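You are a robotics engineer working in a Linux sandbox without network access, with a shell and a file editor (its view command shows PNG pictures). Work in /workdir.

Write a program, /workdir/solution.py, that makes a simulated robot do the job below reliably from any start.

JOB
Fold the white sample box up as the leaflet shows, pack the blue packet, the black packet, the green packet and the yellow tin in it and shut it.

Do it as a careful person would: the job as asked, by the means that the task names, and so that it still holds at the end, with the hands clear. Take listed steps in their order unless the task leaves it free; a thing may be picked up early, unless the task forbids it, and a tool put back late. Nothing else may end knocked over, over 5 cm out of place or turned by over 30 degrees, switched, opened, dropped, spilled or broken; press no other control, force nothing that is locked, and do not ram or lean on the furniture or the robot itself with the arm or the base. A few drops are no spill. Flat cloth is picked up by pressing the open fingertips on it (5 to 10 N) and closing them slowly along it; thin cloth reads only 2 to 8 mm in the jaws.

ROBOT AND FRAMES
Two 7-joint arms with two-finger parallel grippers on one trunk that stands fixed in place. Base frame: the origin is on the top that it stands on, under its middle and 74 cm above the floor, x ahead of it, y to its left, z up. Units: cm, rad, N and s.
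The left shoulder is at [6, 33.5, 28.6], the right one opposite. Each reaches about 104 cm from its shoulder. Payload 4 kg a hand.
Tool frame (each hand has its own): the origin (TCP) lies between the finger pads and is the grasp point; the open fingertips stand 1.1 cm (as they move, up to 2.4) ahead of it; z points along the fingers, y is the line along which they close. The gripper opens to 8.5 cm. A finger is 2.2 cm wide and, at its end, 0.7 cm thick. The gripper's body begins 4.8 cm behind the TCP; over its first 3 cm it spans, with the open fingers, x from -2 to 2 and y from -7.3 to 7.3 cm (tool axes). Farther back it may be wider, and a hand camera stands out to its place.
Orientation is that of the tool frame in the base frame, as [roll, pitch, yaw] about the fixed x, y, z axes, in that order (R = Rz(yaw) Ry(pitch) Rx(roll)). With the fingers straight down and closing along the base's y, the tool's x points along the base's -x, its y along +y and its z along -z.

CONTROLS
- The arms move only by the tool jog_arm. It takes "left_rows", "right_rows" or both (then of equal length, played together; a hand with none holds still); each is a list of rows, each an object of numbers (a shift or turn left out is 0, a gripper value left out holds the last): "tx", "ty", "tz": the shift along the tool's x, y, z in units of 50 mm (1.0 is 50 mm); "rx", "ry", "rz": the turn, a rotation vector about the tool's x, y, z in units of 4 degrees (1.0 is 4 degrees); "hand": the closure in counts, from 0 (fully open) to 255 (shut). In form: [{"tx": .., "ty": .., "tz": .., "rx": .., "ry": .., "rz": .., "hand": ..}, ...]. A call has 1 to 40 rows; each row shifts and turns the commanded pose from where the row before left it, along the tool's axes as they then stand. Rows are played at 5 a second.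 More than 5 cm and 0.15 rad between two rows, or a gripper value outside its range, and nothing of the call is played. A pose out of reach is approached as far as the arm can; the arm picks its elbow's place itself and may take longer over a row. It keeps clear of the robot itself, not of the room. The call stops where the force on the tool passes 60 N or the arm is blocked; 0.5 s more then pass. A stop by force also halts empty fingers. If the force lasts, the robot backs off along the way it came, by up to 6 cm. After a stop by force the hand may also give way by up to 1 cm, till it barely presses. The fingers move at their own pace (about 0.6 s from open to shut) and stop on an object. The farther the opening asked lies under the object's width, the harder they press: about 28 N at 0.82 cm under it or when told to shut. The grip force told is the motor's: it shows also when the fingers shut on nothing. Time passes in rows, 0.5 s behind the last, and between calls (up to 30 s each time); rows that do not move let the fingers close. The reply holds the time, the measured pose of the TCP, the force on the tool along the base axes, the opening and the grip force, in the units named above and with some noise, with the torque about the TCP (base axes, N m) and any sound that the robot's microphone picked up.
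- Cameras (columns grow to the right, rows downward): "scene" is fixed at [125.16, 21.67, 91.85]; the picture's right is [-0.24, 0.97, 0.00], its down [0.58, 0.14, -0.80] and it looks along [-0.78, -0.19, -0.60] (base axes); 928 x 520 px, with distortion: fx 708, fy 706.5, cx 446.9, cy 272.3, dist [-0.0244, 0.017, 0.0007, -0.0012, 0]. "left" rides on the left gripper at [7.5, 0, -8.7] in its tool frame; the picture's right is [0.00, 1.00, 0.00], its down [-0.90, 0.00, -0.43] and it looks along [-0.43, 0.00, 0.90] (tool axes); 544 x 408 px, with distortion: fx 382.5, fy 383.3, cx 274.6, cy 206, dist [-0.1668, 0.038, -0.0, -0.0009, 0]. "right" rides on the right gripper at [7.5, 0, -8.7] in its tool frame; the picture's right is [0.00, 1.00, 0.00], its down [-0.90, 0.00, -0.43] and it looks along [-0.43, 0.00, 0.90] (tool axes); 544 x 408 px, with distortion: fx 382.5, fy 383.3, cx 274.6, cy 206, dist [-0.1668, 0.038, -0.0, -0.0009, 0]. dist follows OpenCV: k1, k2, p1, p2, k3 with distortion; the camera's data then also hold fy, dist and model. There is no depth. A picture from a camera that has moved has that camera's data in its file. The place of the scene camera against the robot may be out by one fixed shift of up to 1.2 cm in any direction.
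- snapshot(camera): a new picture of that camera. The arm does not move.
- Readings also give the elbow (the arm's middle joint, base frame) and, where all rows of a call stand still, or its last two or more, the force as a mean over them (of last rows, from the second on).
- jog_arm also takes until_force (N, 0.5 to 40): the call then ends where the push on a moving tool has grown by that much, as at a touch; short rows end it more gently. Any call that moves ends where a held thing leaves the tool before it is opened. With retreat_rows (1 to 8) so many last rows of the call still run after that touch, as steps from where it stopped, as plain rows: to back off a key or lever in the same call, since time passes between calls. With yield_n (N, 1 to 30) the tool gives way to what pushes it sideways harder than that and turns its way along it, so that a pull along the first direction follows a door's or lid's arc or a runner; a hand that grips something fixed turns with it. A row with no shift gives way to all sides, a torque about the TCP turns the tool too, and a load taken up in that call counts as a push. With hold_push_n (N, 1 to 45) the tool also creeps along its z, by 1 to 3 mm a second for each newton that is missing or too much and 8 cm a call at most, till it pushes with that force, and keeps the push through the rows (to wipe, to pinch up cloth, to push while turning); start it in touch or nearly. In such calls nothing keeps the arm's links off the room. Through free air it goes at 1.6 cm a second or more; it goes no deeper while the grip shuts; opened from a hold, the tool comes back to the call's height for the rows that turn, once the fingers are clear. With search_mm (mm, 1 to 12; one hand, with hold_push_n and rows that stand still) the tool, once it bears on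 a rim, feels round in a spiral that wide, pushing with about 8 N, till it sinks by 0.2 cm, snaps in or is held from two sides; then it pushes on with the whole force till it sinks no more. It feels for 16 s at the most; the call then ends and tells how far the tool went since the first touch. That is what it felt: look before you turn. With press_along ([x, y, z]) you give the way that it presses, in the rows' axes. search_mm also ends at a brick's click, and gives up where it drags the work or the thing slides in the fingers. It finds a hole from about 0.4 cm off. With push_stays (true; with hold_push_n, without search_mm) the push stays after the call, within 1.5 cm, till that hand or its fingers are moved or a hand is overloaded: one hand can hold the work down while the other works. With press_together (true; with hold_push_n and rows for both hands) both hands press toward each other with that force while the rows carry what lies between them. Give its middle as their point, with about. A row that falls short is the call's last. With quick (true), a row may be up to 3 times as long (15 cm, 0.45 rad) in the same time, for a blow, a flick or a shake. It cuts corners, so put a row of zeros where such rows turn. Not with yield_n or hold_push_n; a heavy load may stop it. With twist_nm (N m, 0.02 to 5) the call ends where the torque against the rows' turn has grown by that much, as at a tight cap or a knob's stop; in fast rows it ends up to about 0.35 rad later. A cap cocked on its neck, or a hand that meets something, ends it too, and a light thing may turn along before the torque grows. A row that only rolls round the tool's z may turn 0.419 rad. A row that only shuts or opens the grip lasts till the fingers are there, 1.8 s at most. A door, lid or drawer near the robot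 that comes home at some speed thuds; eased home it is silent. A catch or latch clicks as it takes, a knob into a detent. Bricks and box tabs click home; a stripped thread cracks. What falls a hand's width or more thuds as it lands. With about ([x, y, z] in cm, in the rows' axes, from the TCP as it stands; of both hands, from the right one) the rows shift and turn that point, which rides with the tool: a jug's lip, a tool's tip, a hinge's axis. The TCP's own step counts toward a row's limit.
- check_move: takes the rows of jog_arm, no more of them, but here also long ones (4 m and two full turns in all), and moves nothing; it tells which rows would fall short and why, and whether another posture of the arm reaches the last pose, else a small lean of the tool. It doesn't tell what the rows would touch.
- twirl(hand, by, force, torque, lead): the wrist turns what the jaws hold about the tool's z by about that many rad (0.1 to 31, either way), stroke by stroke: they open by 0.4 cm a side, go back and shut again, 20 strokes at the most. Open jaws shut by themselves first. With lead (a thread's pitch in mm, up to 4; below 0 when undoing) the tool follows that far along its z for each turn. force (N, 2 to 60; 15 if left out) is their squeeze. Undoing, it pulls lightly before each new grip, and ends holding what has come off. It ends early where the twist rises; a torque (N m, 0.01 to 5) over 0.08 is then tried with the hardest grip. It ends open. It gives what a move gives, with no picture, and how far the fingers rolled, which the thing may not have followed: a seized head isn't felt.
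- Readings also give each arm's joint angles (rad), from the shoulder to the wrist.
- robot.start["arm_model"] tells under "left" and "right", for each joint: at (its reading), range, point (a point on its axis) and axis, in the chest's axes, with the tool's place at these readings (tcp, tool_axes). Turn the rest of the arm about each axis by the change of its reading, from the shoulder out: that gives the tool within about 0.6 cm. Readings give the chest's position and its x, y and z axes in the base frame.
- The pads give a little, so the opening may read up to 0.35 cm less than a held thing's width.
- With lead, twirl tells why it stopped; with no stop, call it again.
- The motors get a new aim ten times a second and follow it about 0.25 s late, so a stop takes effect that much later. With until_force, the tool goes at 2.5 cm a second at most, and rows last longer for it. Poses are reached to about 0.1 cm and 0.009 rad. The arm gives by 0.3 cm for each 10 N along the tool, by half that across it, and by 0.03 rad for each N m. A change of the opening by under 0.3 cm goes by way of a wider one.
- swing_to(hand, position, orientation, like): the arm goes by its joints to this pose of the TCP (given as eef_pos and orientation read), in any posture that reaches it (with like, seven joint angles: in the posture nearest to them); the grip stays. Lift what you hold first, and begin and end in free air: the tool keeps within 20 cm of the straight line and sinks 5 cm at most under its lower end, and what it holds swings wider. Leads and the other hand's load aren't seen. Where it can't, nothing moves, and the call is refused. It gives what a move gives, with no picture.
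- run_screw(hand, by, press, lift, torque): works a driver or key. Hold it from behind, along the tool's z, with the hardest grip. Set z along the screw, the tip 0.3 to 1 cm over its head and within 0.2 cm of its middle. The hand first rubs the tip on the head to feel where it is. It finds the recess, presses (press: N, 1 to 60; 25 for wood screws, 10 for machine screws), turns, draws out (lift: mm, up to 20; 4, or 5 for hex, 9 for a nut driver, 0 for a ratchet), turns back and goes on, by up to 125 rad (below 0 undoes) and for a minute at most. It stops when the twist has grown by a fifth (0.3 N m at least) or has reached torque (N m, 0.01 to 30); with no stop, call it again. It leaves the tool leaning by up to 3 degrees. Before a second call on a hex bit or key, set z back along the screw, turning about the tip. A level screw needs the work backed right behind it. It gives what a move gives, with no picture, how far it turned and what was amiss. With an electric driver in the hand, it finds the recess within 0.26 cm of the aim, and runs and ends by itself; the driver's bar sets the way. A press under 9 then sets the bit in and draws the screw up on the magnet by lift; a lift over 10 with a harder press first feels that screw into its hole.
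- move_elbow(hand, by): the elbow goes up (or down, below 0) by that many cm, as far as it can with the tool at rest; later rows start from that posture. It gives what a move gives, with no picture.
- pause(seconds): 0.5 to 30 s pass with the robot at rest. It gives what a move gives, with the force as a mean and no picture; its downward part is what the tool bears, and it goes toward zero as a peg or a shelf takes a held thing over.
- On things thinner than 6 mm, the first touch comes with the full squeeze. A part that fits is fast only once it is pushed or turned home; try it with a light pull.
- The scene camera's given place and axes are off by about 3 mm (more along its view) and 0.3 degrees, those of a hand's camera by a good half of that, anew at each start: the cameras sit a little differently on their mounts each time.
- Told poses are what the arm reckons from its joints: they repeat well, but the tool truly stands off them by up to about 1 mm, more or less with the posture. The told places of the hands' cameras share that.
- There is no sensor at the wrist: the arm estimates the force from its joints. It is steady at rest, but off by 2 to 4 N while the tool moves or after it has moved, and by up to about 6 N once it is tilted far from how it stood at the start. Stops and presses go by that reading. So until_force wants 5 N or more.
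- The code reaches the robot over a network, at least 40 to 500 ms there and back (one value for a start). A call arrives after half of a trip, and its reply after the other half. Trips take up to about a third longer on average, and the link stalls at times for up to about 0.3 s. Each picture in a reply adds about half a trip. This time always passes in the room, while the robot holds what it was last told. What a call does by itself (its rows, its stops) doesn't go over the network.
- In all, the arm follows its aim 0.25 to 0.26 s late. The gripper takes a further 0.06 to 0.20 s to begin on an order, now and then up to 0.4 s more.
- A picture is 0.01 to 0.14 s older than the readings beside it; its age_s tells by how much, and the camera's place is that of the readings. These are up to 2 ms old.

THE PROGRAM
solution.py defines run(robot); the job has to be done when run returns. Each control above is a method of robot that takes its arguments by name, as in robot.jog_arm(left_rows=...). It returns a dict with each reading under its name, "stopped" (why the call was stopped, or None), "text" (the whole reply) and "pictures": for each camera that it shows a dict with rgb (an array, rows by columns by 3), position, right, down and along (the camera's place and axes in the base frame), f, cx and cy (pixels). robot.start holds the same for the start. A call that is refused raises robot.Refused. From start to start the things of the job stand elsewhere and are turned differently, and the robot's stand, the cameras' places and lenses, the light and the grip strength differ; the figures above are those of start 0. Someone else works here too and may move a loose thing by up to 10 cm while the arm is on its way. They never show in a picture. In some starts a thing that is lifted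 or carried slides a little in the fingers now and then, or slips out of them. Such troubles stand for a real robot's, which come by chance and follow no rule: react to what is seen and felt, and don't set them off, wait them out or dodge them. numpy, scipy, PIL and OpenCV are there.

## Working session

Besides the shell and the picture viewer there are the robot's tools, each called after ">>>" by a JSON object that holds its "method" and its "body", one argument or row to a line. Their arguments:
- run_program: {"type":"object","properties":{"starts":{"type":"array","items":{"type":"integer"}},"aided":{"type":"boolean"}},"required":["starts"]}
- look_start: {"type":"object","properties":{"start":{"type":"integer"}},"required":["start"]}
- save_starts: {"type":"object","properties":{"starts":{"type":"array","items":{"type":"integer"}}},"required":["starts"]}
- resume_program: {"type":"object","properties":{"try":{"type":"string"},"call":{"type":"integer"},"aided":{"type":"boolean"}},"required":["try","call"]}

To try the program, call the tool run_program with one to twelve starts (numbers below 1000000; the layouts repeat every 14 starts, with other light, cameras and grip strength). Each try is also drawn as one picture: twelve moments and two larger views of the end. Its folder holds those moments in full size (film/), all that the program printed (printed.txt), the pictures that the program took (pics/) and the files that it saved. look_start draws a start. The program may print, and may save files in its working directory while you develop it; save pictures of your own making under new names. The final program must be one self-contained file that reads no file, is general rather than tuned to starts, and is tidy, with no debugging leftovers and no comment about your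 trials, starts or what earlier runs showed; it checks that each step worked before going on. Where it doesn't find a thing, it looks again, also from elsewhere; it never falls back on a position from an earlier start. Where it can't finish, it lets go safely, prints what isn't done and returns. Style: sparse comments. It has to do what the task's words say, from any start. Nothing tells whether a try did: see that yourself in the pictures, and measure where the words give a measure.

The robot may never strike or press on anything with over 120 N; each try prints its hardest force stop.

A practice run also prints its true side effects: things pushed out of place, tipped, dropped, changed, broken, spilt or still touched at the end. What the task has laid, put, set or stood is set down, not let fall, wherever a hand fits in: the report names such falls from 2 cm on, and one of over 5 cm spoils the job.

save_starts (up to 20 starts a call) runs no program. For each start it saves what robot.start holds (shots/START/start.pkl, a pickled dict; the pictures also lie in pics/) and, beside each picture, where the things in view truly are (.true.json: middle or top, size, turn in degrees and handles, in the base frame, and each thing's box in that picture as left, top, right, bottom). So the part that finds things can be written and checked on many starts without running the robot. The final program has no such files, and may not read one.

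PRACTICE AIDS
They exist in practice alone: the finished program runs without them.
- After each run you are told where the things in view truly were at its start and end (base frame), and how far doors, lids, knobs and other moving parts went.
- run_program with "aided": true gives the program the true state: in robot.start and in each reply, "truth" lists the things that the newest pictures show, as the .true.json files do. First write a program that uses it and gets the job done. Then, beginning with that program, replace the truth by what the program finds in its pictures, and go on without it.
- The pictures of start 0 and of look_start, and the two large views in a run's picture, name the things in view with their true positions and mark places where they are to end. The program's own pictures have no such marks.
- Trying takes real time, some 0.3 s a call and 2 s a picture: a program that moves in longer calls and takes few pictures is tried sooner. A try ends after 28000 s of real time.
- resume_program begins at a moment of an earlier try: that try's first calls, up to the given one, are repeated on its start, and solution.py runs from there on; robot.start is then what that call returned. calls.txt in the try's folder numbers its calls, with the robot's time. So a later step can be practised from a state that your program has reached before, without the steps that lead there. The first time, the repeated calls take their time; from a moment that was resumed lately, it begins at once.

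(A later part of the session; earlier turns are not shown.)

>>> {"method": "run_program", "body": {
  "starts": [236,237,238,239,240,241,242,243,244,245],
  "aided": false
}}

```text
start 236: the program ran to its end; ended at 1336 s after 486 calls; force stops 0; side effects: none; picture: runs/085_start236/film.png
truly, at the start (base frame, cm): white sample box middle [10.7, -12.7, 0.2], turned 142.0 degrees; blue packet middle [33.4, -12.9, 1.0], turned -136.0 degrees; white sample box inside top [10.6, -12.8, 0.3], turned 142.0 degrees; black packet middle [12.2, 11.3, 0.9], turned -162.0 degrees; green packet middle [26.6, 7.0, 1.0], turned -69.0 degrees; yellow tin middle [35.1, -2.1, 0.9], turned 135.0 degrees; white sample box left front ear middle [25.9, -11.4, 0.2], turned to -0.0 degrees (shut 90.0, open 0.0); white sample box left side middle [19.6, -19.5, 0.2], turned to 0.0 degrees (shut 90.0, open 0.0); white sample box inner wall middle [20.5, -0.1, 0.2], turned to -0.0 degrees (shut 90.0, open 0.0); white sample box wall top middle [18.8, -2.3, 0.2], turned to -0.0 degrees (shut 90.0, open 0.0); white sample box left back ear middle [13.3, -27.6, 0.2], turned to 0.0 degrees (shut 90.0, open 0.0); white sample box front wall middle [17.0, -4.6, 0.2], turned to -0.0 degrees (shut 90.0, open 0.0)
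truly, at the end (base frame, cm): white sample box middle [21.7, -9.1, 0.2], turned -80.0 degrees; blue packet middle [18.8, -6.4, 1.3], turned -170.0 degrees; white sample box inside top [21.8, -9.0, 0.3], turned -80.0 degrees; black packet middle [24.4, -10.8, 1.2], turned -169.0 degrees; green packet middle [-0.2, 11.9, 1.0], turned 30.0 degrees; yellow tin middle [8.1, 12.0, 0.9], turned -75.0 degrees; white sample box right lid wing middle [43.0, -13.3, 2.1], turned to 94.0 degrees (shut 90.0, open 0.0)
truly, parts that move: white sample box left front ear turns from 90 (shut) to 0 (open) degrees: -0 at the start, -27.9 to 153.7 on the way, 89.6 at the end; white sample box left side turns from 90 (shut) to 0 (open) degrees: 0 at the start, 0 to 146.7 on the way, 88.7 at the end; white sample box inner wall turns from 90 (shut) to 0 (open) degrees: -0 at the start, -0 to 121.8 on the way, 98.4 at the end; white sample box wall top turns from 90 (shut) to 0 (open) degrees: -0 at the start, -0 to 80.9 on the way, 80.7 at the end; white sample box left back ear turns from 90 (shut) to 0 (open) degrees: 0 at the start, -27.9 to 154.1 on the way, 85.5 at the end; white sample box front wall turns from 90 (shut) to 0 (open) degrees: -0 at the start, -0.1 to 90.6 on the way, 89.5 at the end; white sample box back wall turns from 90 (shut) to 0 (open) degrees: -0 at the start, -0.3 to 2 on the way, -0 at the end; white sample box lid turns from 90 (shut) to 0 (open) degrees: -0 at the start, -0.2 to 0.1 on the way, 0.1 at the end
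Setback: no hand can move the green packet
Setback: no hand can move the green packet
Setback: no hand can move the green packet
Setback: no hand can move the green packet
Setback: no hand can move the green packet
Setback: no hand can move the green packet
Setback: no hand can move the green packet
Setback: no hand can move the green packet
Stopped, as no hand can move the green packet. Not done: green packet, yellow tin, back, lid

start 237: the program ran to its end; ended at 999 s after 382 calls; force stops 0; side effects: none; picture: runs/085_start237/film.png
truly, at the start (base frame, cm): white sample box middle [47.9, 13.3, 0.2], turned -173.0 degrees; blue packet middle [37.2, 46.2, 1.0], turned -60.0 degrees; white sample box inside top [48.0, 13.1, 0.3], turned -173.0 degrees; black packet middle [45.3, 37.4, 0.9], turned -130.0 degrees; green packet middle [55.3, 44.0, 1.0], turned 177.0 degrees; yellow tin middle [57.2, 52.9, 0.9], turned -38.0 degrees; white sample box right back ear middle [38.1, 1.8, 0.2], turned to 0.0 degrees (shut 90.0, open 0.0); leaflet middle [17.4, 0.6, 13.3], turned 92.0 degrees; white sample box right lid wing middle [40.3, -8.1, 0.2], turned to 0.0 degrees (shut 90.0, open 0.0); white sample box right side middle [36.8, 11.9, 0.2], turned to -0.0 degrees (shut 90.0, open 0.0); white sample box back wall middle [49.2, 3.1, 0.2], turned to -0.0 degrees (shut 90.0, open 0.0); white sample box lid middle [50.4, -6.5, 0.2], turned to -0.0 degrees (shut 90.0, open 0.0); white sample box lid flap middle [51.5, -15.7, 0.2], turned to 0.0 degrees (shut 90.0, open 0.0); white sample box right front ear middle [35.6, 22.1, 0.2], turned to -0.0 degrees (shut 90.0, open 0.0); white sample box left back ear middle [60.3, 4.5, 0.2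], turned to 0.0 degrees (shut 90.0, open 0.0); white sample box left lid wing middle [60.5, -5.6, 0.2], turned to 0.0 degrees (shut 90.0, open 0.0)
truly, at the end (base frame, cm): white sample box middle [54.5, 1.4, 0.2], turned 177.0 degrees; black nozzle holder middle [37.0, -43.0, 2.6], turned -90.0 degrees; red suction cup middle [43.0, -34.0, 0.9], turned -90.0 degrees; green seal ring middle [49.0, -43.0, 1.5], turned -90.0 degrees; seal rest middle [49.0, -43.0, 0.8], turned 90.0 degrees; grey end plate middle [41.0, -64.0, 1.8], turned 90.0 degrees
truly, parts that move: white sample box right back ear turns from 90 (shut) to 0 (open) degrees: 0 at the start, -29.4 to 154.4 on the way, 89.6 at the end; white sample box right lid wing turns from 90 (shut) to 0 (open) degrees: 0 at the start, 0 to 168.1 on the way, 94.3 at the end; white sample box right side turns from 90 (shut) to 0 (open) degrees: -0 at the start, -0 to 147.3 on the way, 89.3 at the end; white sample box back wall turns from 90 (shut) to 0 (open) degrees: -0 at the start, -0.2 to 90.5 on the way, 90 at the end; white sample box lid turns from 90 (shut) to 0 (open) degrees: -0 at the start, -0.4 to 90.8 on the way, 90.8 at the end; white sample box lid flap turns from 90 (shut) to 0 (open) degrees: 0 at the start, 0 to 116.2 on the way, 89.4 at the end; white sample box right front ear turns from 90 (shut) to 0 (open) degrees: -0 at the start, -29.4 to 156.3 on the way, 89.6 at the end; white sample box left back ear turns from 90 (shut) to 0 (open) degrees: 0 at the start, -27.9 to 155.4 on the way, 89.6 at the end
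Setback: the left hand met something on its way down
The box is folded, packed and shut.

start 238: the program ran to its end; ended at 1328 s after 422 calls; force stops 0; side effects: none; picture: runs/085_start238/film.png
truly, at the start (base frame, cm): white sample box middle [17.6, -13.6, 0.2], turned 115.0 degrees; blue packet middle [28.2, 15.9, 1.0], turned -103.0 degrees; white sample box inside top [17.4, -13.7, 0.3], turned 115.0 degrees; black packet middle [39.5, 23.5, 0.9], turned 2.0 degrees; green packet middle [36.0, 2.6, 1.0], turned 130.0 degrees; yellow tin middle [47.4, 7.4, 0.9], turned -61.0 degrees; white sample box left front ear middle [31.6, -19.5, 0.2], turned to -0.0 degrees (shut 90.0, open 0.0); white sample box inner wall middle [32.1, -6.9, 0.2], turned to -0.0 degrees (shut 90.0, open 0.0); white sample box wall top middle [29.5, -8.1, 0.2], turned to -0.0 degrees (shut 90.0, open 0.0); white sample box front wall middle [26.9, -9.3, 0.2], turned to -0.0 degrees (shut 90.0, open 0.0); white sample box left side middle [22.3, -23.8, 0.2], turned to 0.0 degrees (shut 90.0, open 0.0); white sample box right front ear middle [22.2, 0.9, 0.2], turned to -0.0 degrees (shut 90.0, open 0.0); white sample box left back ear middle [13.1, -28.1, 0.2], turned to 0.0 degrees (shut 90.0, open 0.0); white sample box right side middle [12.9, -3.5, 0.2], turned to -0.0 degrees (shut 90.0, open 0.0); white sample box back wall middle [8.3, -17.9, 0.2], turned to -0.0 degrees (shut 90.0, open 0.0)
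truly, at the end (base frame, cm): white sample box middle [43.3, 6.1, 0.2], turned 168.0 degrees; white sample box wall top middle [44.9, 13.2, 5.3], turned to 76.5 degrees (shut 90.0, open 0.0); white sample box front wall middle [45.0, 13.6, 2.7], turned to 89.6 degrees (shut 90.0, open 0.0); white sample box inner wall middle [44.8, 12.9, 2.9], turned to 102.5 degrees (shut 90.0, open 0.0); white sample box lid flap middle [44.8, 12.5, 3.1], turned to 89.7 degrees (shut 90.0, open 0.0)
truly, parts that move: white sample box left front ear turns from 90 (shut) to 0 (open) degrees: -0 at the start, -27 to 156.3 on the way, 89.6 at the end; white sample box inner wall turns from 90 (shut) to 0 (open) degrees: -0 at the start, -0 to 121.8 on the way, 102.5 at the end; white sample box wall top turns from 90 (shut) to 0 (open) degrees: -0 at the start, -1.4 to 80.2 on the way, 76.5 at the end; white sample box front wall turns from 90 (shut) to 0 (open) degrees: -0 at the start, -0.1 to 90.6 on the way, 89.6 at the end; white sample box left side turns from 90 (shut) to 0 (open) degrees: 0 at the start, 0 to 146 on the way, 89.2 at the end; white sample box right front ear turns from 90 (shut) to 0 (open) degrees: -0 at the start, -27.9 to 151.7 on the way, 89.6 at the end; white sample box left back ear turns from 90 (shut) to 0 (open) degrees: 0 at the start, -26.9 to 156.2 on the way, 89.6 at the end; white sample box right side turns from 90 (shut) to 0 (open) degrees: -0 at the start, -0 to 146.9 on the way, 89.2 at the end
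The box is folded, packed and shut.

start 239: the program ran to its end; ended at 1378 s after 462 calls; force stops 0; side effects: none; picture: runs/085_start239/film.png
truly, at the start (base frame, cm): white sample box middle [17.0, -4.1, 0.2], turned -160.0 degrees; blue packet middle [24.3, 20.4, 1.0], turned 63.0 degrees; white sample box inside top [17.1, -4.2, 0.3], turned -160.0 degrees; black packet middle [17.2, 39.5, 0.9], turned 168.0 degrees; green packet middle [8.2, 20.2, 1.0], turned -164.0 degrees; yellow tin middle [17.1, 29.1, 0.9], turned 103.0 degrees; white sample box left side middle [27.5, -0.2, 0.2], turned to -0.0 degrees (shut 90.0, open 0.0); white sample box left back ear middle [31.1, -9.7, 0.2], turned to 0.0 degrees (shut 90.0, open 0.0); white sample box left front ear middle [23.9, 9.4, 0.2], turned to -0.0 degrees (shut 90.0, open 0.0); white sample box left lid wing middle [33.6, -19.5, 0.2], turned to -0.0 degrees (shut 90.0, open 0.0); white sample box back wall middle [20.6, -13.7, 0.2], turned to -0.0 degrees (shut 90.0, open 0.0); white sample box front wall middle [13.5, 5.5, 0.2], turned to -0.0 degrees (shut 90.0, open 0.0); white sample box wall top middle [12.4, 8.2, 0.2], turned to -0.0 degrees (shut 90.0, open 0.0); white sample box inner wall middle [11.4, 10.9, 0.2], turned to -0.0 degrees (shut 90.0, open 0.0); white sample box lid middle [24.0, -22.7, 0.2], turned to -0.0 degrees (shut 90.0, open 0.0)
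truly, at the end (base frame, cm): white sample box right lid wing middle [29.8, 38.6, 3.2], turned to 96.1 degrees (shut 90.0, open 0.0); white sample box right side middle [30.5, 38.6, 2.7], turned to 89.3 degrees (shut 90.0, open 0.0); white sample box lid middle [21.9, 37.4, 5.2], turned to 90.6 degrees (shut 90.0, open 0.0); white sample box wall top middle [23.4, 29.7, 5.3], turned to 84.2 degrees (shut 90.0, open 0.0); white sample box right back ear middle [26.2, 45.2, 2.7], turned to 89.6 degrees (shut 90.0, open 0.0); white sample box lid flap middle [23.3, 30.4, 3.0], turned to 89.6 degrees (shut 90.0, open 0.0); white sample box inner wall middle [23.3, 30.0, 2.8], turned to 95.0 degrees (shut 90.0, open 0.0); white sample box front wall middle [23.5, 29.3, 2.7], turned to 89.5 degrees (shut 90.0, open 0.0); white sample box back wall middle [20.4, 44.4, 2.7], turned to 89.9 degrees (shut 90.0, open 0.0); white sample box left lid wing middle [14.1, 35.5, 3.2], turned to 95.8 degrees (shut 90.0, open 0.0); white sample box left side middle [13.5, 35.1, 2.7], turned to 89.3 degrees (shut 90.0, open 0.0)
truly, parts that move: white sample box left side turns from 90 (shut) to 0 (open) degrees: -0 at the start, -0 to 148 on the way, 89.3 at the end; white sample box left back ear turns from 90 (shut) to 0 (open) degrees: 0 at the start, -32.7 to 153.4 on the way, 89.6 at the end; white sample box left front ear turns from 90 (shut) to 0 (open) degrees: -0 at the start, -32.8 to 155.1 on the way, 89.6 at the end; white sample box left lid wing turns from 90 (shut) to 0 (open) degrees: -0 at the start, -0 to 168.5 on the way, 95.8 at the end; white sample box back wall turns from 90 (shut) to 0 (open) degrees: -0 at the start, -0.7 to 90.5 on the way, 89.9 at the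 end; white sample box front wall turns from 90 (shut) to 0 (open) degrees: -0 at the start, -0.1 to 90.5 on the way, 89.5 at the end; white sample box wall top turns from 90 (shut) to 0 (open) degrees: -0 at the start, -0 to 96 on the way, 84.2 at the end; white sample box inner wall turns from 90 (shut) to 0 (open) degrees: -0 at the start, -0.1 to 109.8 on the way, 95 at the end
The box is folded, packed and shut.

start 240: the program ran to its end; ended at 1071 s after 374 calls; force stops 0; side effects: none; picture: runs/085_start240/film.png
truly, at the start (base frame, cm): white sample box middle [53.2, 14.3, 0.2], turned -175.0 degrees; blue packet middle [46.5, 48.9, 1.0], turned 28.0 degrees; white sample box inside top [53.2, 14.1, 0.3], turned -175.0 degrees; black packet middle [48.4, 38.6, 0.9], turned 121.0 degrees; green packet middle [58.2, 46.3, 1.0], turned 162.0 degrees; yellow tin middle [58.7, 56.2, 0.9], turned -67.0 degrees; leaflet middle [20.0, -5.5, 13.3], turned 94.0 degrees; white sample box right back ear middle [42.9, 3.3, 0.2], turned to 0.0 degrees (shut 90.0, open 0.0); white sample box right lid wing middle [44.7, -6.7, 0.2], turned to 0.0 degrees (shut 90.0, open 0.0); white sample box right side middle [42.0, 13.4, 0.2], turned to -0.0 degrees (shut 90.0, open 0.0); white sample box back wall middle [54.0, 4.1, 0.2], turned to -0.0 degrees (shut 90.0, open 0.0); white sample box lid middle [54.8, -5.5, 0.2], turned to -0.0 degrees (shut 90.0, open 0.0); white sample box lid flap middle [55.6, -14.8, 0.2], turned to 0.0 degrees (shut 90.0, open 0.0); white sample box right front ear middle [41.2, 23.6, 0.2], turned to -0.0 degrees (shut 90.0, open 0.0); white sample box left lid wing middle [65.0, -5.0, 0.2], turned to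 -0.0 degrees (shut 90.0, open 0.0); white sample box inner wall middle [51.9, 30.2, 0.2], turned to -0.0 degrees (shut 90.0, open 0.0)
truly, at the end (base frame, cm): white sample box middle [56.5, 0.4, 0.2], turned 173.0 degrees; blue packet middle [60.1, 2.4, 1.3], turned 82.0 degrees; white sample box inside top [56.5, 0.2, 0.3], turned 173.0 degrees; black packet middle [52.7, -2.4, 1.2], turned -97.0 degrees; green packet middle [53.7, 3.8, 1.3], turned -98.0 degrees; yellow tin middle [58.5, -4.2, 1.2], turned 167.0 degrees; black nozzle holder middle [37.0, -43.0, 2.6], turned -90.0 degrees; red suction cup middle [43.0, -34.0, 0.9], turned -90.0 degrees; green seal ring middle [49.0, -43.0, 1.5], turned -90.0 degrees; seal rest middle [49.0, -43.0, 0.8], turned 90.0 degrees; grey end plate middle [41.0, -64.0, 1.8], turned 90.0 degrees
truly, parts that move: white sample box right back ear turns from 90 (shut) to 0 (open) degrees: 0 at the start, -27.9 to 156.4 on the way, 89.6 at the end; white sample box right lid wing turns from 90 (shut) to 0 (open) degrees: 0 at the start, 0 to 165.9 on the way, 93.6 at the end; white sample box right side turns from 90 (shut) to 0 (open) degrees: -0 at the start, -0 to 146.8 on the way, 89.2 at the end; white sample box back wall turns from 90 (shut) to 0 (open) degrees: -0 at the start, -0.3 to 90.5 on the way, 90 at the end; white sample box lid turns from 90 (shut) to 0 (open) degrees: -0 at the start, -0.4 to 90.5 on the way, 90.5 at the end; white sample box lid flap turns from 90 (shut) to 0 (open) degrees: 0 at the start, 0 to 116 on the way, 89.7 at the end; white sample box right front ear turns from 90 (shut) to 0 (open) degrees: -0 at the start, -27.9 to 152 on the way, 89.6 at the end; white sample box left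 lid wing turns from 90 (shut) to 0 (open) degrees: -0 at the start, -0 to 171.2 on the way, 96.8 at the end
The box is folded, packed and shut.

start 241: the program ran to its end; ended at 1078 s after 384 calls; force stops 0; side effects: none; picture: runs/085_start241/film.png
truly, at the start (base frame, cm): white sample box middle [52.5, 17.0, 0.2], turned 176.0 degrees; blue packet middle [46.6, 55.0, 1.0], turned 81.0 degrees; white sample box inside top [52.5, 16.9, 0.3], turned 176.0 degrees; black packet middle [49.0, 46.0, 0.9], turned 76.0 degrees; green packet middle [37.4, 41.7, 1.0], turned -86.0 degrees; yellow tin middle [57.4, 53.3, 0.9], turned 143.0 degrees; leaflet middle [18.8, 3.8, 13.3], turned 100.0 degrees; white sample box right back ear middle [40.6, 7.8, 0.2], turned to 0.0 degrees (shut 90.0, open 0.0); white sample box right lid wing middle [40.9, -2.4, 0.2], turned to 0.0 degrees (shut 90.0, open 0.0); white sample box back wall middle [51.7, 6.9, 0.2], turned to -0.0 degrees (shut 90.0, open 0.0); white sample box right side middle [41.3, 17.9, 0.2], turned to -0.0 degrees (shut 90.0, open 0.0); white sample box lid middle [51.0, -2.8, 0.2], turned to -0.0 degrees (shut 90.0, open 0.0); white sample box lid flap middle [50.3, -12.0, 0.2], turned to 0.0 degrees (shut 90.0, open 0.0); white sample box left lid wing middle [61.1, -3.9, 0.2], turned to 0.0 degrees (shut 90.0, open 0.0); white sample box right front ear middle [42.2, 28.1, 0.2], turned to -0.0 degrees (shut 90.0, open 0.0); white sample box left back ear middle [62.9, 6.0, 0.2], turned to 0.0 degrees (shut 90.0, open 0.0)
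truly, at the end (base frame, cm): white sample box middle [55.3, 2.9, 0.2], turned 177.0 degrees; black nozzle holder middle [37.0, -43.0, 2.6], turned -90.0 degrees; red suction cup middle [43.0, -34.0, 0.9], turned -90.0 degrees; green seal ring middle [49.0, -43.0, 1.5], turned -90.0 degrees; seal rest middle [49.0, -43.0, 0.8], turned 90.0 degrees; grey end plate middle [41.0, -64.0, 1.8], turned 90.0 degrees
truly, parts that move: white sample box right back ear turns from 90 (shut) to 0 (open) degrees: 0 at the start, -27.9 to 155.9 on the way, 89.6 at the end; white sample box right lid wing turns from 90 (shut) to 0 (open) degrees: 0 at the start, 0 to 167.7 on the way, 94.7 at the end; white sample box back wall turns from 90 (shut) to 0 (open) degrees: -0 at the start, -0.1 to 90.5 on the way, 90 at the end; white sample box right side turns from 90 (shut) to 0 (open) degrees: -0 at the start, -0 to 146.8 on the way, 89.3 at the end; white sample box lid turns from 90 (shut) to 0 (open) degrees: -0 at the start, -0.3 to 90.6 on the way, 90.6 at the end; white sample box lid flap turns from 90 (shut) to 0 (open) degrees: 0 at the start, 0 to 117.7 on the way, 89.7 at the end; white sample box left lid wing turns from 90 (shut) to 0 (open) degrees: 0 at the start, 0 to 171.9 on the way, 97.2 at the end; white sample box right front ear turns from 90 (shut) to 0 (open) degrees: -0 at the start, -27.9 to 156.4 on the way, 89.6 at the end
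Setback: the black packet is not between the fingers
The box is folded, packed and shut.

start 242: the program ran to its end; ended at 1675 s after 537 calls; force stops 0; side effects: none; picture: runs/085_start242/film.png
truly, at the start (base frame, cm): white sample box middle [23.4, -28.4, 0.2], turned 43.0 degrees; blue packet middle [43.9, -49.1, 1.0], turned -65.0 degrees; white sample box inside top [23.3, -28.2, 0.3], turned 43.0 degrees; black packet middle [36.5, -51.3, 0.9], turned -43.0 degrees; green packet middle [45.0, -19.1, 1.0], turned 74.0 degrees; yellow tin middle [25.6, -57.4, 0.9], turned 0.0 degrees; white sample box right front ear middle [38.6, -28.1, 0.2], turned to -0.0 degrees (shut 90.0, open 0.0); leaflet middle [27.0, 8.3, 13.3], turned -55.0 degrees; white sample box inner wall middle [34.4, -40.0, 0.2], turned to -0.0 degrees (shut 90.0, open 0.0); white sample box wall top middle [32.4, -37.9, 0.2], turned to -0.0 degrees (shut 90.0, open 0.0); white sample box right side middle [31.6, -20.7, 0.2], turned to -0.0 degrees (shut 90.0, open 0.0); white sample box front wall middle [30.4, -35.8, 0.2], turned to -0.0 degrees (shut 90.0, open 0.0); white sample box right lid wing middle [16.9, -6.7, 0.2], turned to 0.0 degrees (shut 90.0, open 0.0); white sample box back wall middle [16.4, -20.9, 0.2], turned to -0.0 degrees (shut 90.0, open 0.0); white sample box left side middle [15.3, -36.1, 0.2], turned to 0.0 degrees (shut 90.0, open 0.0); white sample box lid middle [9.7, -13.9, 0.2], turned to -0.0 degrees (shut 90.0, open 0.0)
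truly, at the end (base frame, cm): blue packet middle [33.2, -23.8, 1.3], turned -39.0 degrees; white sample box inside top [32.9, -27.7, 0.3], turned -130.0 degrees; white sample box lid middle [33.2, -27.9, 5.2], turned to 90.6 degrees (shut 90.0, open 0.0); white sample box back wall middle [38.7, -32.5, 2.7], turned to 89.8 degrees (shut 90.0, open 0.0); white sample box right lid wing middle [27.8, -33.9, 3.3], turned to 95.6 degrees (shut 90.0, open 0.0); white sample box right side middle [27.2, -34.2, 2.7], turned to 89.2 degrees (shut 90.0, open 0.0); white sample box wall top middle [27.1, -22.9, 5.3], turned to 78.1 degrees (shut 90.0, open 0.0); white sample box left lid wing middle [38.1, -21.5, 3.3], turned to 95.7 degrees (shut 90.0, open 0.0); white sample box left side middle [38.3, -20.9, 2.7], turned to 89.2 degrees (shut 90.0, open 0.0); white sample box lid flap middle [27.7, -23.3, 3.1], turned to 89.6 degrees (shut 90.0, open 0.0); white sample box inner wall middle [27.4, -23.1, 2.9], turned to 100.9 degrees (shut 90.0, open 0.0); white sample box front wall middle [26.9, -22.7, 2.7], turned to 89.6 degrees (shut 90.0, open 0.0)
truly, parts that move: white sample box right front ear turns from 90 (shut) to 0 (open) degrees: -0 at the start, -29.4 to 157.6 on the way, 89.6 at the end; white sample box inner wall turns from 90 (shut) to 0 (open) degrees: -0 at the start, -0 to 120.3 on the way, 100.9 at the end; white sample box wall top turns from 90 (shut) to 0 (open) degrees: -0 at the start, -0.9 to 82.5 on the way, 78.1 at the end; white sample box right side turns from 90 (shut) to 0 (open) degrees: -0 at the start, -0 to 147.3 on the way, 89.2 at the end; white sample box front wall turns from 90 (shut) to 0 (open) degrees: -0 at the start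, -1.3 to 90.6 on the way, 89.6 at the end; white sample box right lid wing turns from 90 (shut) to 0 (open) degrees: 0 at the start, 0 to 168.6 on the way, 95.6 at the end; white sample box back wall turns from 90 (shut) to 0 (open) degrees: -0 at the start, -1 to 90.5 on the way, 89.8 at the end; white sample box left side turns from 90 (shut) to 0 (open) degrees: 0 at the start, 0 to 148.1 on the way, 89.2 at the end
Setback: the right hand met something on its way down
The box is folded, packed and shut.

start 243: the program ran to its end; ended at 1630 s after 553 calls; force stops 0; side effects: none; picture: runs/085_start243/film.png
truly, at the start (base frame, cm): white sample box middle [13.4, -16.3, 0.2], turned 33.0 degrees; blue packet middle [28.7, -50.5, 1.0], turned 32.0 degrees; white sample box inside top [13.4, -16.1, 0.3], turned 33.0 degrees; black packet middle [31.7, -34.6, 0.9], turned -74.0 degrees; green packet middle [39.3, -39.4, 1.0], turned -49.0 degrees; leaflet middle [26.7, 8.0, 13.3], turned -49.0 degrees; white sample box right side middle [22.9, -10.2, 0.2], turned to -0.0 degrees (shut 90.0, open 0.0); white sample box right front ear middle [28.4, -18.8, 0.2], turned to -0.0 degrees (shut 90.0, open 0.0); white sample box right back ear middle [17.3, -1.6, 0.2], turned to 0.0 degrees (shut 90.0, open 0.0); white sample box inner wall middle [22.1, -29.6, 0.2], turned to -0.0 degrees (shut 90.0, open 0.0); white sample box wall top middle [20.6, -27.3, 0.2], turned to -0.0 degrees (shut 90.0, open 0.0); white sample box right lid wing middle [11.0, 6.3, 0.2], turned to 0.0 degrees (shut 90.0, open 0.0); white sample box front wall middle [19.0, -24.8, 0.2], turned to -0.0 degrees (shut 90.0, open 0.0); white sample box back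 wall middle [7.9, -7.7, 0.2], turned to -0.0 degrees (shut 90.0, open 0.0); white sample box lid middle [2.6, 0.5, 0.2], turned to -0.0 degrees (shut 90.0, open 0.0)
truly, at the end (base frame, cm): white sample box middle [32.5, -33.4, 0.2], turned -136.0 degrees; white sample box lid middle [33.0, -33.9, 5.5], turned to 90.3 degrees (shut 90.0, open 0.0); white sample box back wall middle [37.9, -39.0, 2.7], turned to 87.4 degrees (shut 90.0, open 0.0); white sample box left back ear middle [41.8, -34.6, 2.7], turned to 89.4 degrees (shut 90.0, open 0.0); white sample box left lid wing middle [38.5, -28.1, 3.6], turned to 95.1 degrees (shut 90.0, open 0.0); white sample box right lid wing middle [26.9, -39.2, 3.6], turned to 94.3 degrees (shut 90.0, open 0.0); white sample box wall top middle [27.4, -28.1, 5.3], turned to 85.6 degrees (shut 90.0, open 0.0); white sample box left side middle [38.8, -27.4, 2.7], turned to 89.2 degrees (shut 90.0, open 0.0); white sample box right side middle [26.2, -39.4, 2.7], turned to 89.2 degrees (shut 90.0, open 0.0); white sample box lid flap middle [28.0, -28.7, 3.7], turned to 89.0 degrees (shut 90.0, open 0.0); white sample box inner wall middle [27.7, -28.3, 2.8], turned to 93.6 degrees (shut 90.0, open 0.0); white sample box front wall middle [27.2, -27.8, 2.7], turned to 89.4 degrees (shut 90.0, open 0.0)
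truly, parts that move: white sample box right side turns from 90 (shut) to 0 (open) degrees: -0 at the start, -0 to 145.7 on the way, 89.2 at the end; white sample box right front ear turns from 90 (shut) to 0 (open) degrees: -0 at the start, -26.2 to 154.7 on the way, 89.6 at the end; white sample box right back ear turns from 90 (shut) to 0 (open) degrees: 0 at the start, -26.2 to 153.7 on the way, 89.4 at the end; white sample box inner wall turns from 90 (shut) to 0 (open) degrees: -0 at the start, -0 to 108.1 on the way, 93.6 at the end; white sample box wall top turns from 90 (shut) to 0 (open) degrees: -0 at the start, -0.9 to 96.1 on the way, 85.6 at the end; white sample box right lid wing turns from 90 (shut) to 0 (open) degrees: 0 at the start, 0 to 167.9 on the way, 94.3 at the end; white sample box front wall turns from 90 (shut) to 0 (open) degrees: -0 at the start, -0.4 to 90.7 on the way, 89.4 at the end; white sample box back wall turns from 90 (shut) to 0 (open) degrees: -0 at the start, -0.6 to 90.5 on the way, 87.4 at the end
The box is folded, packed and shut.

start 244: the program ran to its end; ended at 1034 s after 386 calls; force stops 0; side effects: none; picture: runs/085_start244/film.png
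truly, at the start (base frame, cm): white sample box middle [51.4, 2.6, 0.2], turned -157.0 degrees; blue packet middle [55.5, 30.8, 1.0], turned 26.0 degrees; white sample box inside top [51.5, 2.4, 0.3], turned -157.0 degrees; black packet middle [55.7, 39.6, 0.9], turned 57.0 degrees; green packet middle [41.2, 34.3, 1.0], turned 163.0 degrees; yellow tin middle [31.4, 30.2, 0.9], turned -103.0 degrees; leaflet middle [18.5, -4.0, 13.3], turned 88.0 degrees; white sample box right side middle [41.1, -1.8, 0.2], turned to -0.0 degrees (shut 90.0, open 0.0); white sample box right front ear middle [37.1, 7.6, 0.2], turned to -0.0 degrees (shut 90.0, open 0.0); white sample box right back ear middle [45.1, -11.2, 0.2], turned to 0.0 degrees (shut 90.0, open 0.0); white sample box front wall middle [47.4, 12.0, 0.2], turned to -0.0 degrees (shut 90.0, open 0.0); white sample box wall top middle [46.3, 14.6, 0.2], turned to -0.0 degrees (shut 90.0, open 0.0); white sample box inner wall middle [45.2, 17.3, 0.2], turned to -0.0 degrees (shut 90.0, open 0.0); white sample box back wall middle [55.4, -6.8, 0.2], turned to -0.0 degrees (shut 90.0, open 0.0); white sample box right lid wing middle [50.0, -20.0, 0.2], turned to 0.0 degrees (shut 90.0, open 0.0); white sample box left side middle [61.7, 7.0, 0.2], turned to -0.0 degrees (shut 90.0, open 0.0)
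truly, at the end (base frame, cm): white sample box middle [55.8, -1.6, 0.2], turned 175.0 degrees; red suction cup middle [43.0, -44.0, 0.9], turned -90.0 degrees; black nozzle holder middle [37.0, -53.0, 2.6], turned -90.0 degrees; green seal ring middle [49.0, -53.0, 1.5], turned -90.0 degrees; seal rest middle [49.0, -53.0, 0.8], turned 90.0 degrees
truly, parts that move: white sample box right side turns from 90 (shut) to 0 (open) degrees: -0 at the start, -0 to 149 on the way, 89.2 at the end; white sample box right front ear turns from 90 (shut) to 0 (open) degrees: -0 at the start, -37 to 155.1 on the way, 89.6 at the end; white sample box right back ear turns from 90 (shut) to 0 (open) degrees: 0 at the start, -37 to 155.5 on the way, 89.6 at the end; white sample box front wall turns from 90 (shut) to 0 (open) degrees: -0 at the start, -0.1 to 90.6 on the way, 89.5 at the end; white sample box wall top turns from 90 (shut) to 0 (open) degrees: -0 at the start, -0.1 to 83.9 on the way, 79.5 at the end; white sample box inner wall turns from 90 (shut) to 0 (open) degrees: -0 at the start, -0 to 121.3 on the way, 99.6 at the end; white sample box back wall turns from 90 (shut) to 0 (open) degrees: -0 at the start, -0.2 to 90.5 on the way, 89.9 at the end; white sample box right lid wing turns from 90 (shut) to 0 (open) degrees: 0 at the start, 0 to 169.2 on the way, 95.5 at the end
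Setback: the green packet is not between the fingers
The box is folded, packed and shut.

start 245: the program ran to its end; ended at 1029 s after 359 calls; force stops 0; side effects: none; picture: runs/085_start245/film.png
truly, at the start (base frame, cm): white sample box middle [52.2, 13.5, 0.2], turned 177.0 degrees; blue packet middle [45.0, 42.5, 1.0], turned 176.0 degrees; white sample box inside top [52.2, 13.3, 0.3], turned 177.0 degrees; black packet middle [42.9, 56.3, 0.9], turned 22.0 degrees; green packet middle [53.5, 51.1, 1.0], turned 156.0 degrees; yellow tin middle [61.8, 44.5, 0.9], turned -1.0 degrees; white sample box right back ear middle [40.5, 3.9, 0.2], turned to 0.0 degrees (shut 90.0, open 0.0); leaflet middle [16.5, -5.2, 13.3], turned 90.0 degrees; white sample box right lid wing middle [41.1, -6.2, 0.2], turned to 0.0 degrees (shut 90.0, open 0.0); white sample box right side middle [41.0, 14.0, 0.2], turned to -0.0 degrees (shut 90.0, open 0.0); white sample box back wall middle [51.7, 3.3, 0.2], turned to -0.0 degrees (shut 90.0, open 0.0); white sample box lid middle [51.2, -6.4, 0.2], turned to -0.0 degrees (shut 90.0, open 0.0); white sample box lid flap middle [50.8, -15.6, 0.2], turned to 0.0 degrees (shut 90.0, open 0.0); white sample box right front ear middle [41.5, 24.3, 0.2], turned to -0.0 degrees (shut 90.0, open 0.0); white sample box inner wall middle [53.0, 29.4, 0.2], turned to -0.0 degrees (shut 90.0, open 0.0); white sample box left back ear middle [62.9, 2.8, 0.2], turned to 0.0 degrees (shut 90.0, open 0.0)
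truly, at the end (base frame, cm): white sample box middle [55.0, -0.6, 0.2], turned 177.0 degrees; black nozzle holder middle [37.0, -43.0, 2.6], turned -90.0 degrees; red suction cup middle [43.0, -34.0, 0.9], turned -90.0 degrees; green seal ring middle [49.0, -43.0, 1.5], turned -90.0 degrees; seal rest middle [49.0, -43.0, 0.8], turned 90.0 degrees; grey end plate middle [41.0, -64.0, 1.8], turned 90.0 degrees
truly, parts that move: white sample box right back ear turns from 90 (shut) to 0 (open) degrees: 0 at the start, -27.9 to 154.8 on the way, 89.5 at the end; white sample box right lid wing turns from 90 (shut) to 0 (open) degrees: 0 at the start, 0 to 166.7 on the way, 94.1 at the end; white sample box right side turns from 90 (shut) to 0 (open) degrees: -0 at the start, -0 to 146.8 on the way, 89.3 at the end; white sample box back wall turns from 90 (shut) to 0 (open) degrees: -0 at the start, -0.1 to 90.5 on the way, 88.7 at the end; white sample box lid turns from 90 (shut) to 0 (open) degrees: -0 at the start, -0.3 to 91.9 on the way, 91.9 at the end; white sample box lid flap turns from 90 (shut) to 0 (open) degrees: 0 at the start, 0 to 115.8 on the way, 88.1 at the end; white sample box right front ear turns from 90 (shut) to 0 (open) degrees: -0 at the start, -27.9 to 154.5 on the way, 89.6 at the end; white sample box inner wall turns from 90 (shut) to 0 (open) degrees: -0 at the start, -0 to 121.3 on the way, 98.9 at the end
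The box is folded, packed and shut.
```

View /workdir/runs/085_start236/film.png

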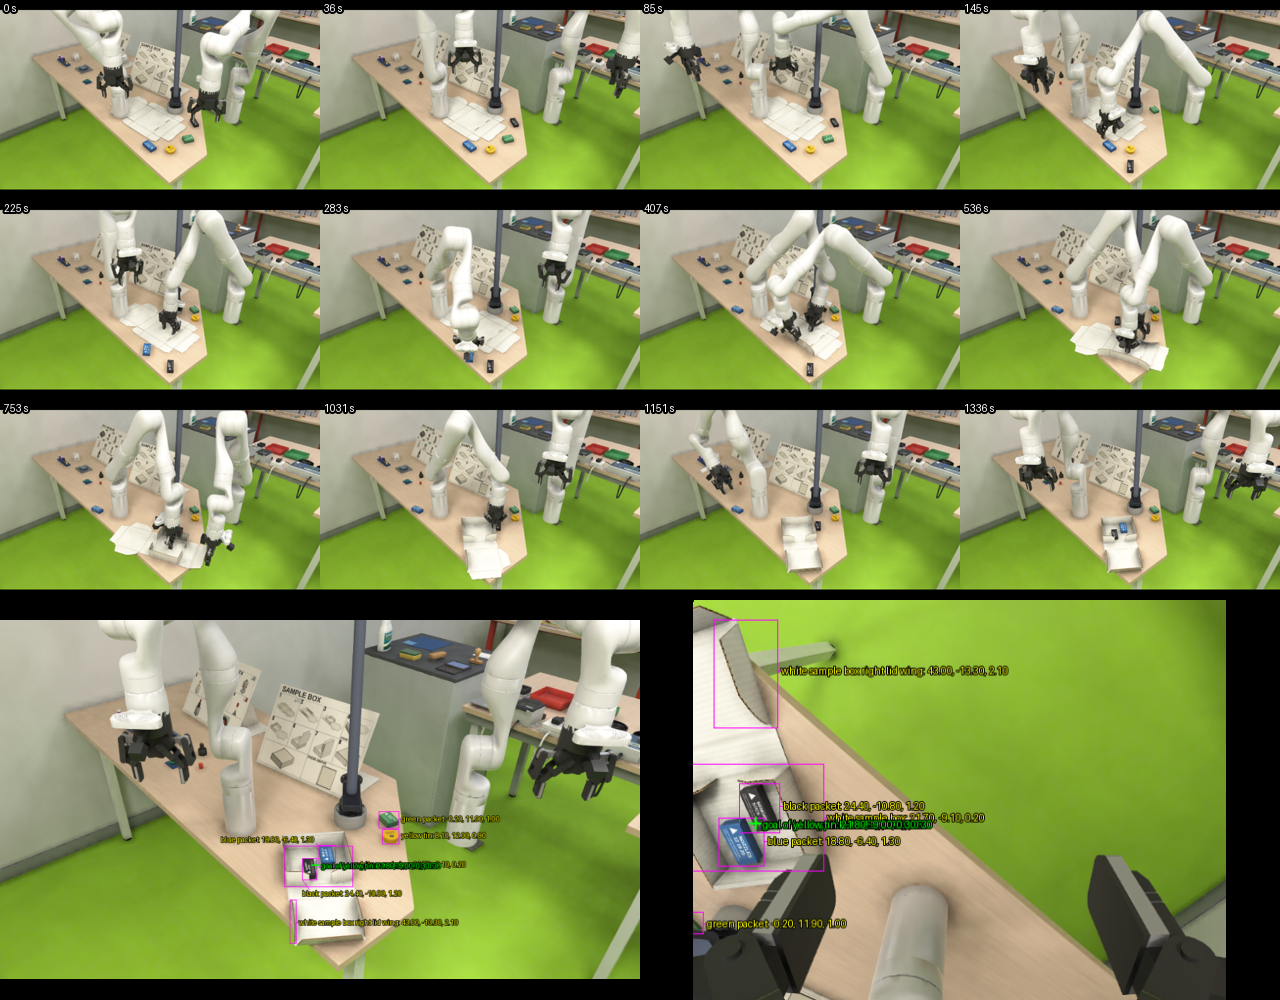

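View /workdir/runs/085_start243/film.png

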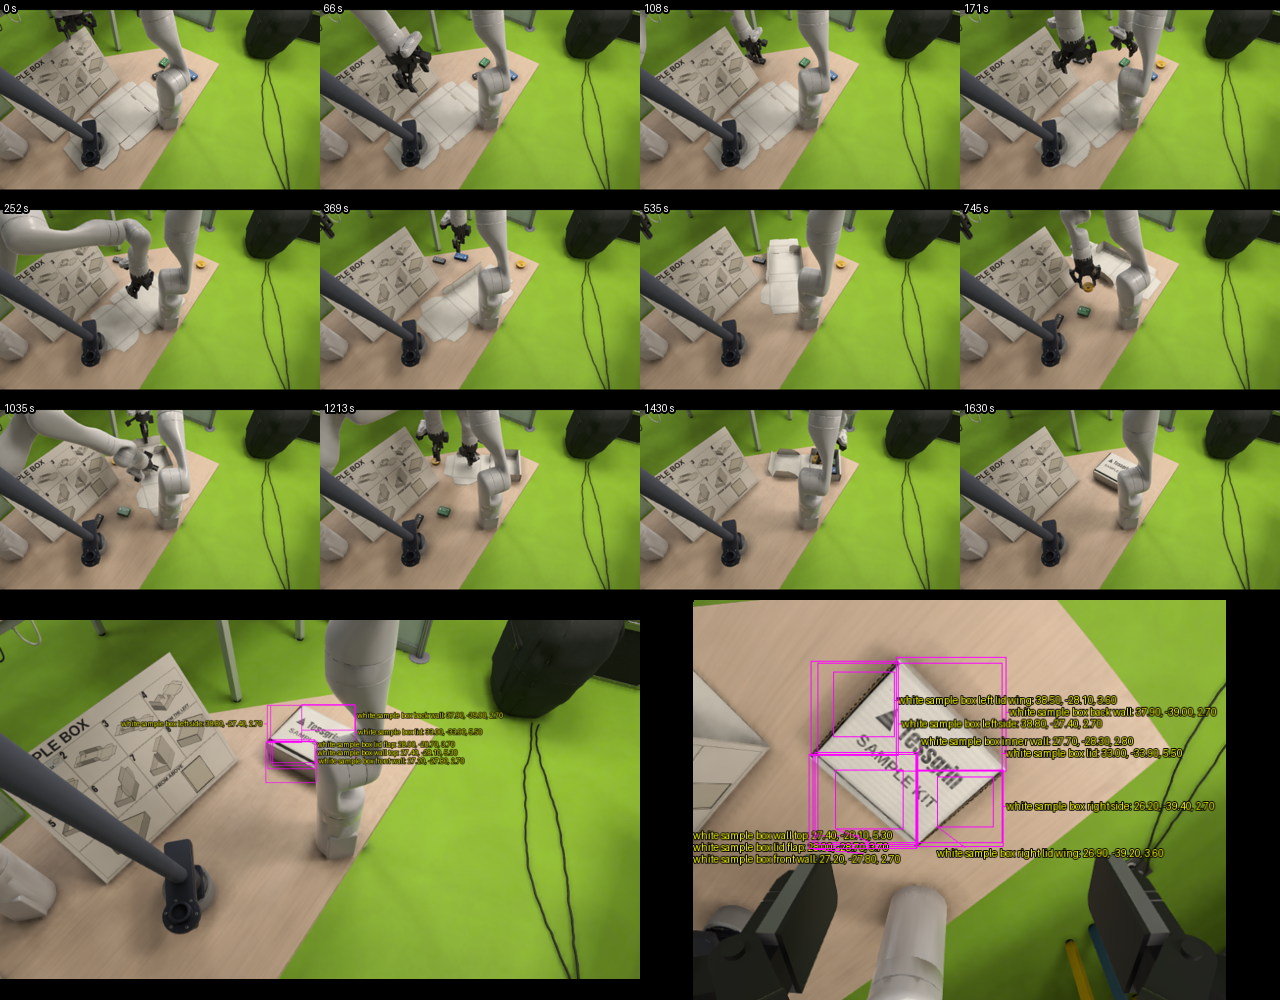

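```bash
cd /workdir; cp solution.py dev/final085.py; cat src/f_plan.py
```

```text
# ---------------------------------------------------------------- choosing hands and places

ENOUGH, AMPLE = .7, 2.5
FIRM_REACH = 82  # farther out, an arm gives too much to hold the box
Choice = namedtuple('Choice', 'step work hand helper')


def spread(points, places):
    c, s = cos(places[:, 2:]), sin(places[:, 2:])
    x, y, z = np.asarray(points, float).T
    return np.stack([places[:, :1] + c * x - s * y, places[:, 1:2] + s * x + c * y, z + 0 * c], -1)


def touching(things, points, places):
    """Per place of the box, which of the things lie at these points."""
    world = spread(points[points[:, 2] < 2.5], places)
    return np.array([from_thing(name, at, world).min(1, initial=9) < 1.2 for name, at in things.items()],
                    bool).reshape(len(things), len(places)).T


def is_flat(angles):
    return max(angles.get(('side', s), 0) for s in SIGNS) <= 60


def grips(angles):
    """Ways to take hold of the box: by a standing wall or, while it is flat, by pressing on it."""
    found = []
    walls = [(name, s) for name, s in itertools.product([('side', -1), ('side', 1), 'front'], SIGNS)
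             if angles.get(name, 0) > 60]
    for name, flip in walls:
        _, out, distance, _ = PANELS[name]
        along, lean = np.cross(out, Z), 90 - min(angles[name], 90)
        thick, inset = (1, .33) if name == 'front' else (CARD, 0)
        for slant in (0, 25, -25):
            R = spin(out * cos(lean) - Z * sin(lean), np.radians(slant)) @ facing(down(-out, lean), flip * along)
            pose = tip(out * (distance - inset + 2.6 * sin(lean)) + 2.7 * Z, R, thick, grip=3.5)
            found.append(Way(abs(slant) / 50, take=[pose], hold=[(*pose[:2], thick - .8)]))
    if is_flat(angles):
        for spot, lean, turn in itertools.product(((0, 3), (0, -5), (0, 11)), (0, 20), range(0, 360, 90)):
            back = np.r_[polar(turn), 0]
            touch = tip((*spot, CARD + 1.1 * sin(lean)), facing(down(-back, lean), back), 6)
            found.append(Way(lean / 40 + abs(spot[1] - 3) / 16, take=[raised(touch, .8)], hold=[(*touch[:3], -14 * Z)]))
    return found


class Planner:
    def __init__(self, room):
        self.room, self.doubts, self.failed_moves = room, Counter(), []

    def reach(self, hand, poses, places, roll_limit=3.3):
        """An arm's leeway in poses that are given in a frame at each of the places, and its balls."""
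        centres, q = (np.stack(part, 1) for part in zip(*(balls(hand, *to_base(places, *pose[:2]), pose[2])
                                                          for pose in poses)))
        roll = abs(np.unwrap(q[..., 6], axis=1))
        before_pole = (1.72 + SIDE[hand] * q[..., 0]) * 25
        margins = joint_margin(q), self.room.clearance(centres), (roll_limit - roll) * 6, before_pole
        return np.min(margins, (0, 2)), centres

    def footing(self, feet, places):
        feet = np.array(feet, float)
        return (from_grid(self.room.inland, spread(feet, places)) - feet[:, 2]).min(1) + ENOUGH

    def box_leeway(self, points, places):
        parts = (spread(points, some) for some in np.array_split(places, len(places) // 2000 + 1))
        return np.concatenate([np.minimum(self.room.free(world).min(1), from_columns(world[:, points[:, 2] > 1]).min(1, initial=9))
                               for world in parts])

    def rate(self, step, places, angles):
        """A mark for the best way to do a step at each place (below 0: none), and that way."""
        marks, choices = np.full(len(places), -9.), [None] * len(places)
        limit = np.minimum(self.footing([*step.feet, (*box_middle(angles)[:2], 3)], places), AMPLE)
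        for work, hand in itertools.product(step.works, HANDS):
            live = np.flatnonzero((limit >= ENOUGH) & (marks < limit - .2))
            margin, centres = self.reach(hand, work.keys, places[live])
            margin = np.minimum(margin, limit[live])
            for helper in work.helpers:
                choice = Choice(step, work, hand, helper)
                drawback = .3 * (work.drawback + (helper.drawback if helper else 0)) + .4 * self.doubts[choice]
                some = np.flatnonzero((margin >= ENOUGH) & (margin - drawback > marks[live] + .1))
                both = self.with_helper(choice, places[live[some]], centres[some], margin[some]) if helper else margin[some]
                mark = np.where(both >= ENOUGH, np.maximum(both - drawback, 0), -9)
                for i, value in zip(live[some], mark):
                    if value > marks[i]:
                        marks[i], choices[i] = value, choice
        live = np.flatnonzero(marks >= 0)
        free = self.box_leeway(step.sweep(angles), places[live])
        marks[live] = np.where(free >= ENOUGH, np.minimum(marks[live], free), -9)
        return marks, choices

    def with_helper(self, choice, places, worker, margin):
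        own, helper = self.reach(OTHER[choice.hand], choice.helper.keys, places)
        stretch = norm(to_base(places, (*choice.helper.foot, 0))[:, :2] - SHOULDER[OTHER[choice.hand]][:2])
        margin = np.minimum.reduce([margin, own, self.footing([(*choice.helper.foot, 2)], places),
                                    (FIRM_REACH - stretch) / 3])
        for some in np.array_split(np.flatnonzero(margin >= ENOUGH), len(margin) // 500 + 1):
            a, b = worker[some, :, None], helper[some, None]
            between = np.minimum(apart(a, b, ARM), apart(a, b, HAND, ARM)).min((1, 2))
            margin[some] = np.minimum(margin[some], between - 1)
        return margin

    def choose(self, steps, place, angles):
        rated = [self.rate(step, place[None], angles) for step in steps]
        marks, choices = max(rated, key=lambda r: r[0][0])
        return choices[0] if marks[0] >= 0 else None

    def ways_about(self, place, angles, things):
        """The places that the box can be slid to, each with its cost, its forerunner and the grips that reach it."""
        ways = grips(angles)
        turns = 1 if is_flat(angles) else 36
        axes = [np.arange(low + (at - low) % 2, high, 2) for at, low, high in zip(place, (-10, -70), (80, 70))]
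        cells = np.stack(np.meshgrid(*axes, place[2] + 10 * np.arange(turns), indexing='ij'), -1)
        places, here = cells.reshape(-1, 3), norm(cells - place).argmin()
        footing = self.footing([(*box_middle(angles)[:2], 4), (0, 0, 3)], places)
        keep = np.flatnonzero(footing >= min(footing[here], ENOUGH))
        points = box_points(angles, 3.5)
        free = self.box_leeway(points, places[keep])
        passable = free >= min(free[keep == here][0] - .05, 1.2)
        keep, free = keep[passable], free[passable]
        options = list(itertools.product(ways, HANDS))
        held = np.array([self.reach(hand, way['take'], places[keep], 3)[0] >= ENOUGH for way, hand in options]).T
        usable = held.any(1) | (keep == here)
        keep, free, held = keep[usable], free[usable], held[usable]
        toll = (1 + 3 * ramp(free, 3, .5) + .5 * touching(things, points, places[keep]).sum(1)
                + ramp(from_columns(spread(points, places[keep])).min(1), 0, -2))
        number = np.full(len(places), -1)
        number[keep] = np.arange(len(keep))
        number = np.pad(number.reshape(cells.shape[:3]), ((1, 1), (1, 1), (0, 0)), constant_values=-1)
        edges = []
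        for move in itertools.product((-1, 0, 1), (-1, 0, 1), (0, 1) if turns > 1 else (0,)):
            other = np.roll(number, move, (0, 1, 2))
            a, b = number[(number >= 0) & (other >= 0)], other[(number >= 0) & (other >= 0)]
            shared = (held[a] & held[b]).any(1)
            edges.append(np.c_[a, b, norm(np.multiply(move, (1, 1, 1.3))) * (toll[a] + toll[b])][shared])
        a, b, length = np.concatenate(edges).T
        graph = sparse.csr_matrix((length, (a.astype(int), b.astype(int))), (len(keep),) * 2)
        cost, before = dijkstra(graph, False, np.flatnonzero(keep == here)[0], True)
        return places[keep], cost, before, held, options

    def worth(self, groups, places, angles, things, floor):
        """How much of the remaining work can be done at each place."""
        value, live = np.zeros(len(places)), np.arange(len(places))
        for rank, group in enumerate(groups):
            marks = np.array([self.rate(step, places[live], angles)[0] for step in group])
            for step, good in zip(group, marks >= floor):
                zone = np.r_[step.works[0].low()[::3], box_points(angles, 3.5)]
                value[live[good]] -= touching(things, zone, places[live[good]]).sum(1) * 5 / len(group)
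            value[live] += np.where(marks >= floor, 10 + 6 * marks, 0).sum(0)
            if rank == 0:
                value[(marks < floor).all(0)] = -np.inf
            live = live[(marks >= floor).all(0)]
            angles = {**angles, **{k: a for step in group for k, a in step.goal.items()}}
        return value

    def relocation(self, groups, place, angles, things):
        """The first slide toward a place where the work can go on: hand, grip and the places on the way."""
        places, cost, before, held, options = self.ways_about(place, angles, things)
        near = np.argsort(cost)[1:np.isfinite(cost).sum()]
        for floor in (1.2, 0):
            value = (self.worth(groups, places[near], angles, things, floor) - cost[near] / 2
                     - np.maximum(22 - places[near, 0], 0))
            if np.isfinite(value).any():
                break
        need(np.isfinite(value).any(), 'there is no place where the arms can do the next fold')
        path = [near[value.argmax()]]
        while before[path[0]] >= 0:
            path.insert(0, before[path[0]])
        turns = np.unwrap(places[path, 2], period=360)
        return np.c_[places[path, :2], turns], held[path], options

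    def viewpoint(self, focus, height, tilts, liking):
        """A hand and a pose for a picture of a point; liking(hand, pose) decides among those within reach."""
        options = []
        for hand, azimuth, (rank, tilt) in itertools.product(HANDS, range(0, 360, 20), enumerate(tilts)):
            out = np.r_[polar(azimuth), 0]
            R = facing(down(out, tilt), out)
            pose = focus + height * (Z + out * np.tan(np.radians(21 - tilt))) - R @ (7.5, 0, -8.7), R, OPEN
            margin = self.reach(hand, [pose], np.zeros((1, 3)), 2.9)[0][0]
            sight = np.linspace(focus + 3 * Z, pose[0], 12)
            if margin > 1.5:
                clear = min(from_columns(sight).min(), self.room.free(sight).min(), 8)
                options.append((liking(hand, pose) - rank + clear / 2 + min(margin, 5) / 3, hand, pose))
        need(options, 'no hand can get a look')
        return max(options, key=lambda option: option[0])[1:]

    def can_hold(self, hand, grasp, gap, places, obstacles):
        pose = grasp.p, grasp.R, gap
        margin, centres = self.reach(hand, [raised(pose, 7), pose], places, 3.1)
        near = (obstacles.query(centres[:, 1, HAND])[0] - RADII[HAND]).min(1)
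        margin = np.minimum(np.minimum(margin, near + 1), AMPLE)
        between = obstacles.query(np.linspace(centres[:, 1, 0], centres[:, 1, 1], 9)[1:-1], distance_upper_bound=1)[0]
        return np.where((margin >= ENOUGH) & (between.min(0) > .9), margin, -np.inf)

    def graspable(self, name, places, obstacles, onward=None):
        """The best leeway of a plain grasp at each place, among those that also reach one of the onward places."""
        best = np.full(len(places), -np.inf)
        for grasp, hand in itertools.product([g for g in grasps(name) if g.drawback < .6], HANDS):
            if onward is None or self.can_hold(hand, grasp, grasp.width + .8, onward, obstacles).max() > 0:
                best = np.maximum(best, self.can_hold(hand, grasp, grasp.opening, places, obstacles))
        return best

    def transfer(self, holds, source, targets, merits, obstacles, worst):
        """The best hand, hold and target for moving a thing, or None. What failed at this place counts against them."""
        best, found = -np.inf, None
        failed = [(hand, grasp) for hand, grasp, at in self.failed_moves if norm(at[:2] - source[:2]) < 2]
        for grasp, hand in itertools.product(holds, HANDS):
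            drawback = grasp.drawback + sum(1.5 + (g is grasp) for h, g in failed if h == hand)
            if drawback > worst or AMPLE + merits.max(initial=-np.inf) - drawback <= best:
                continue
            take = self.can_hold(hand, grasp, grasp.opening, source[None], obstacles)[0]
            live = np.flatnonzero(take + merits - drawback > best)
            if len(live):
                put = self.can_hold(hand, grasp, grasp.width + .8, targets[live], obstacles)
                value = np.minimum(take, put) + merits[live] - drawback
                if value.max() > best:
                    best, found = value.max(), (hand, grasp, targets[live[value.argmax()]])
        return found
```

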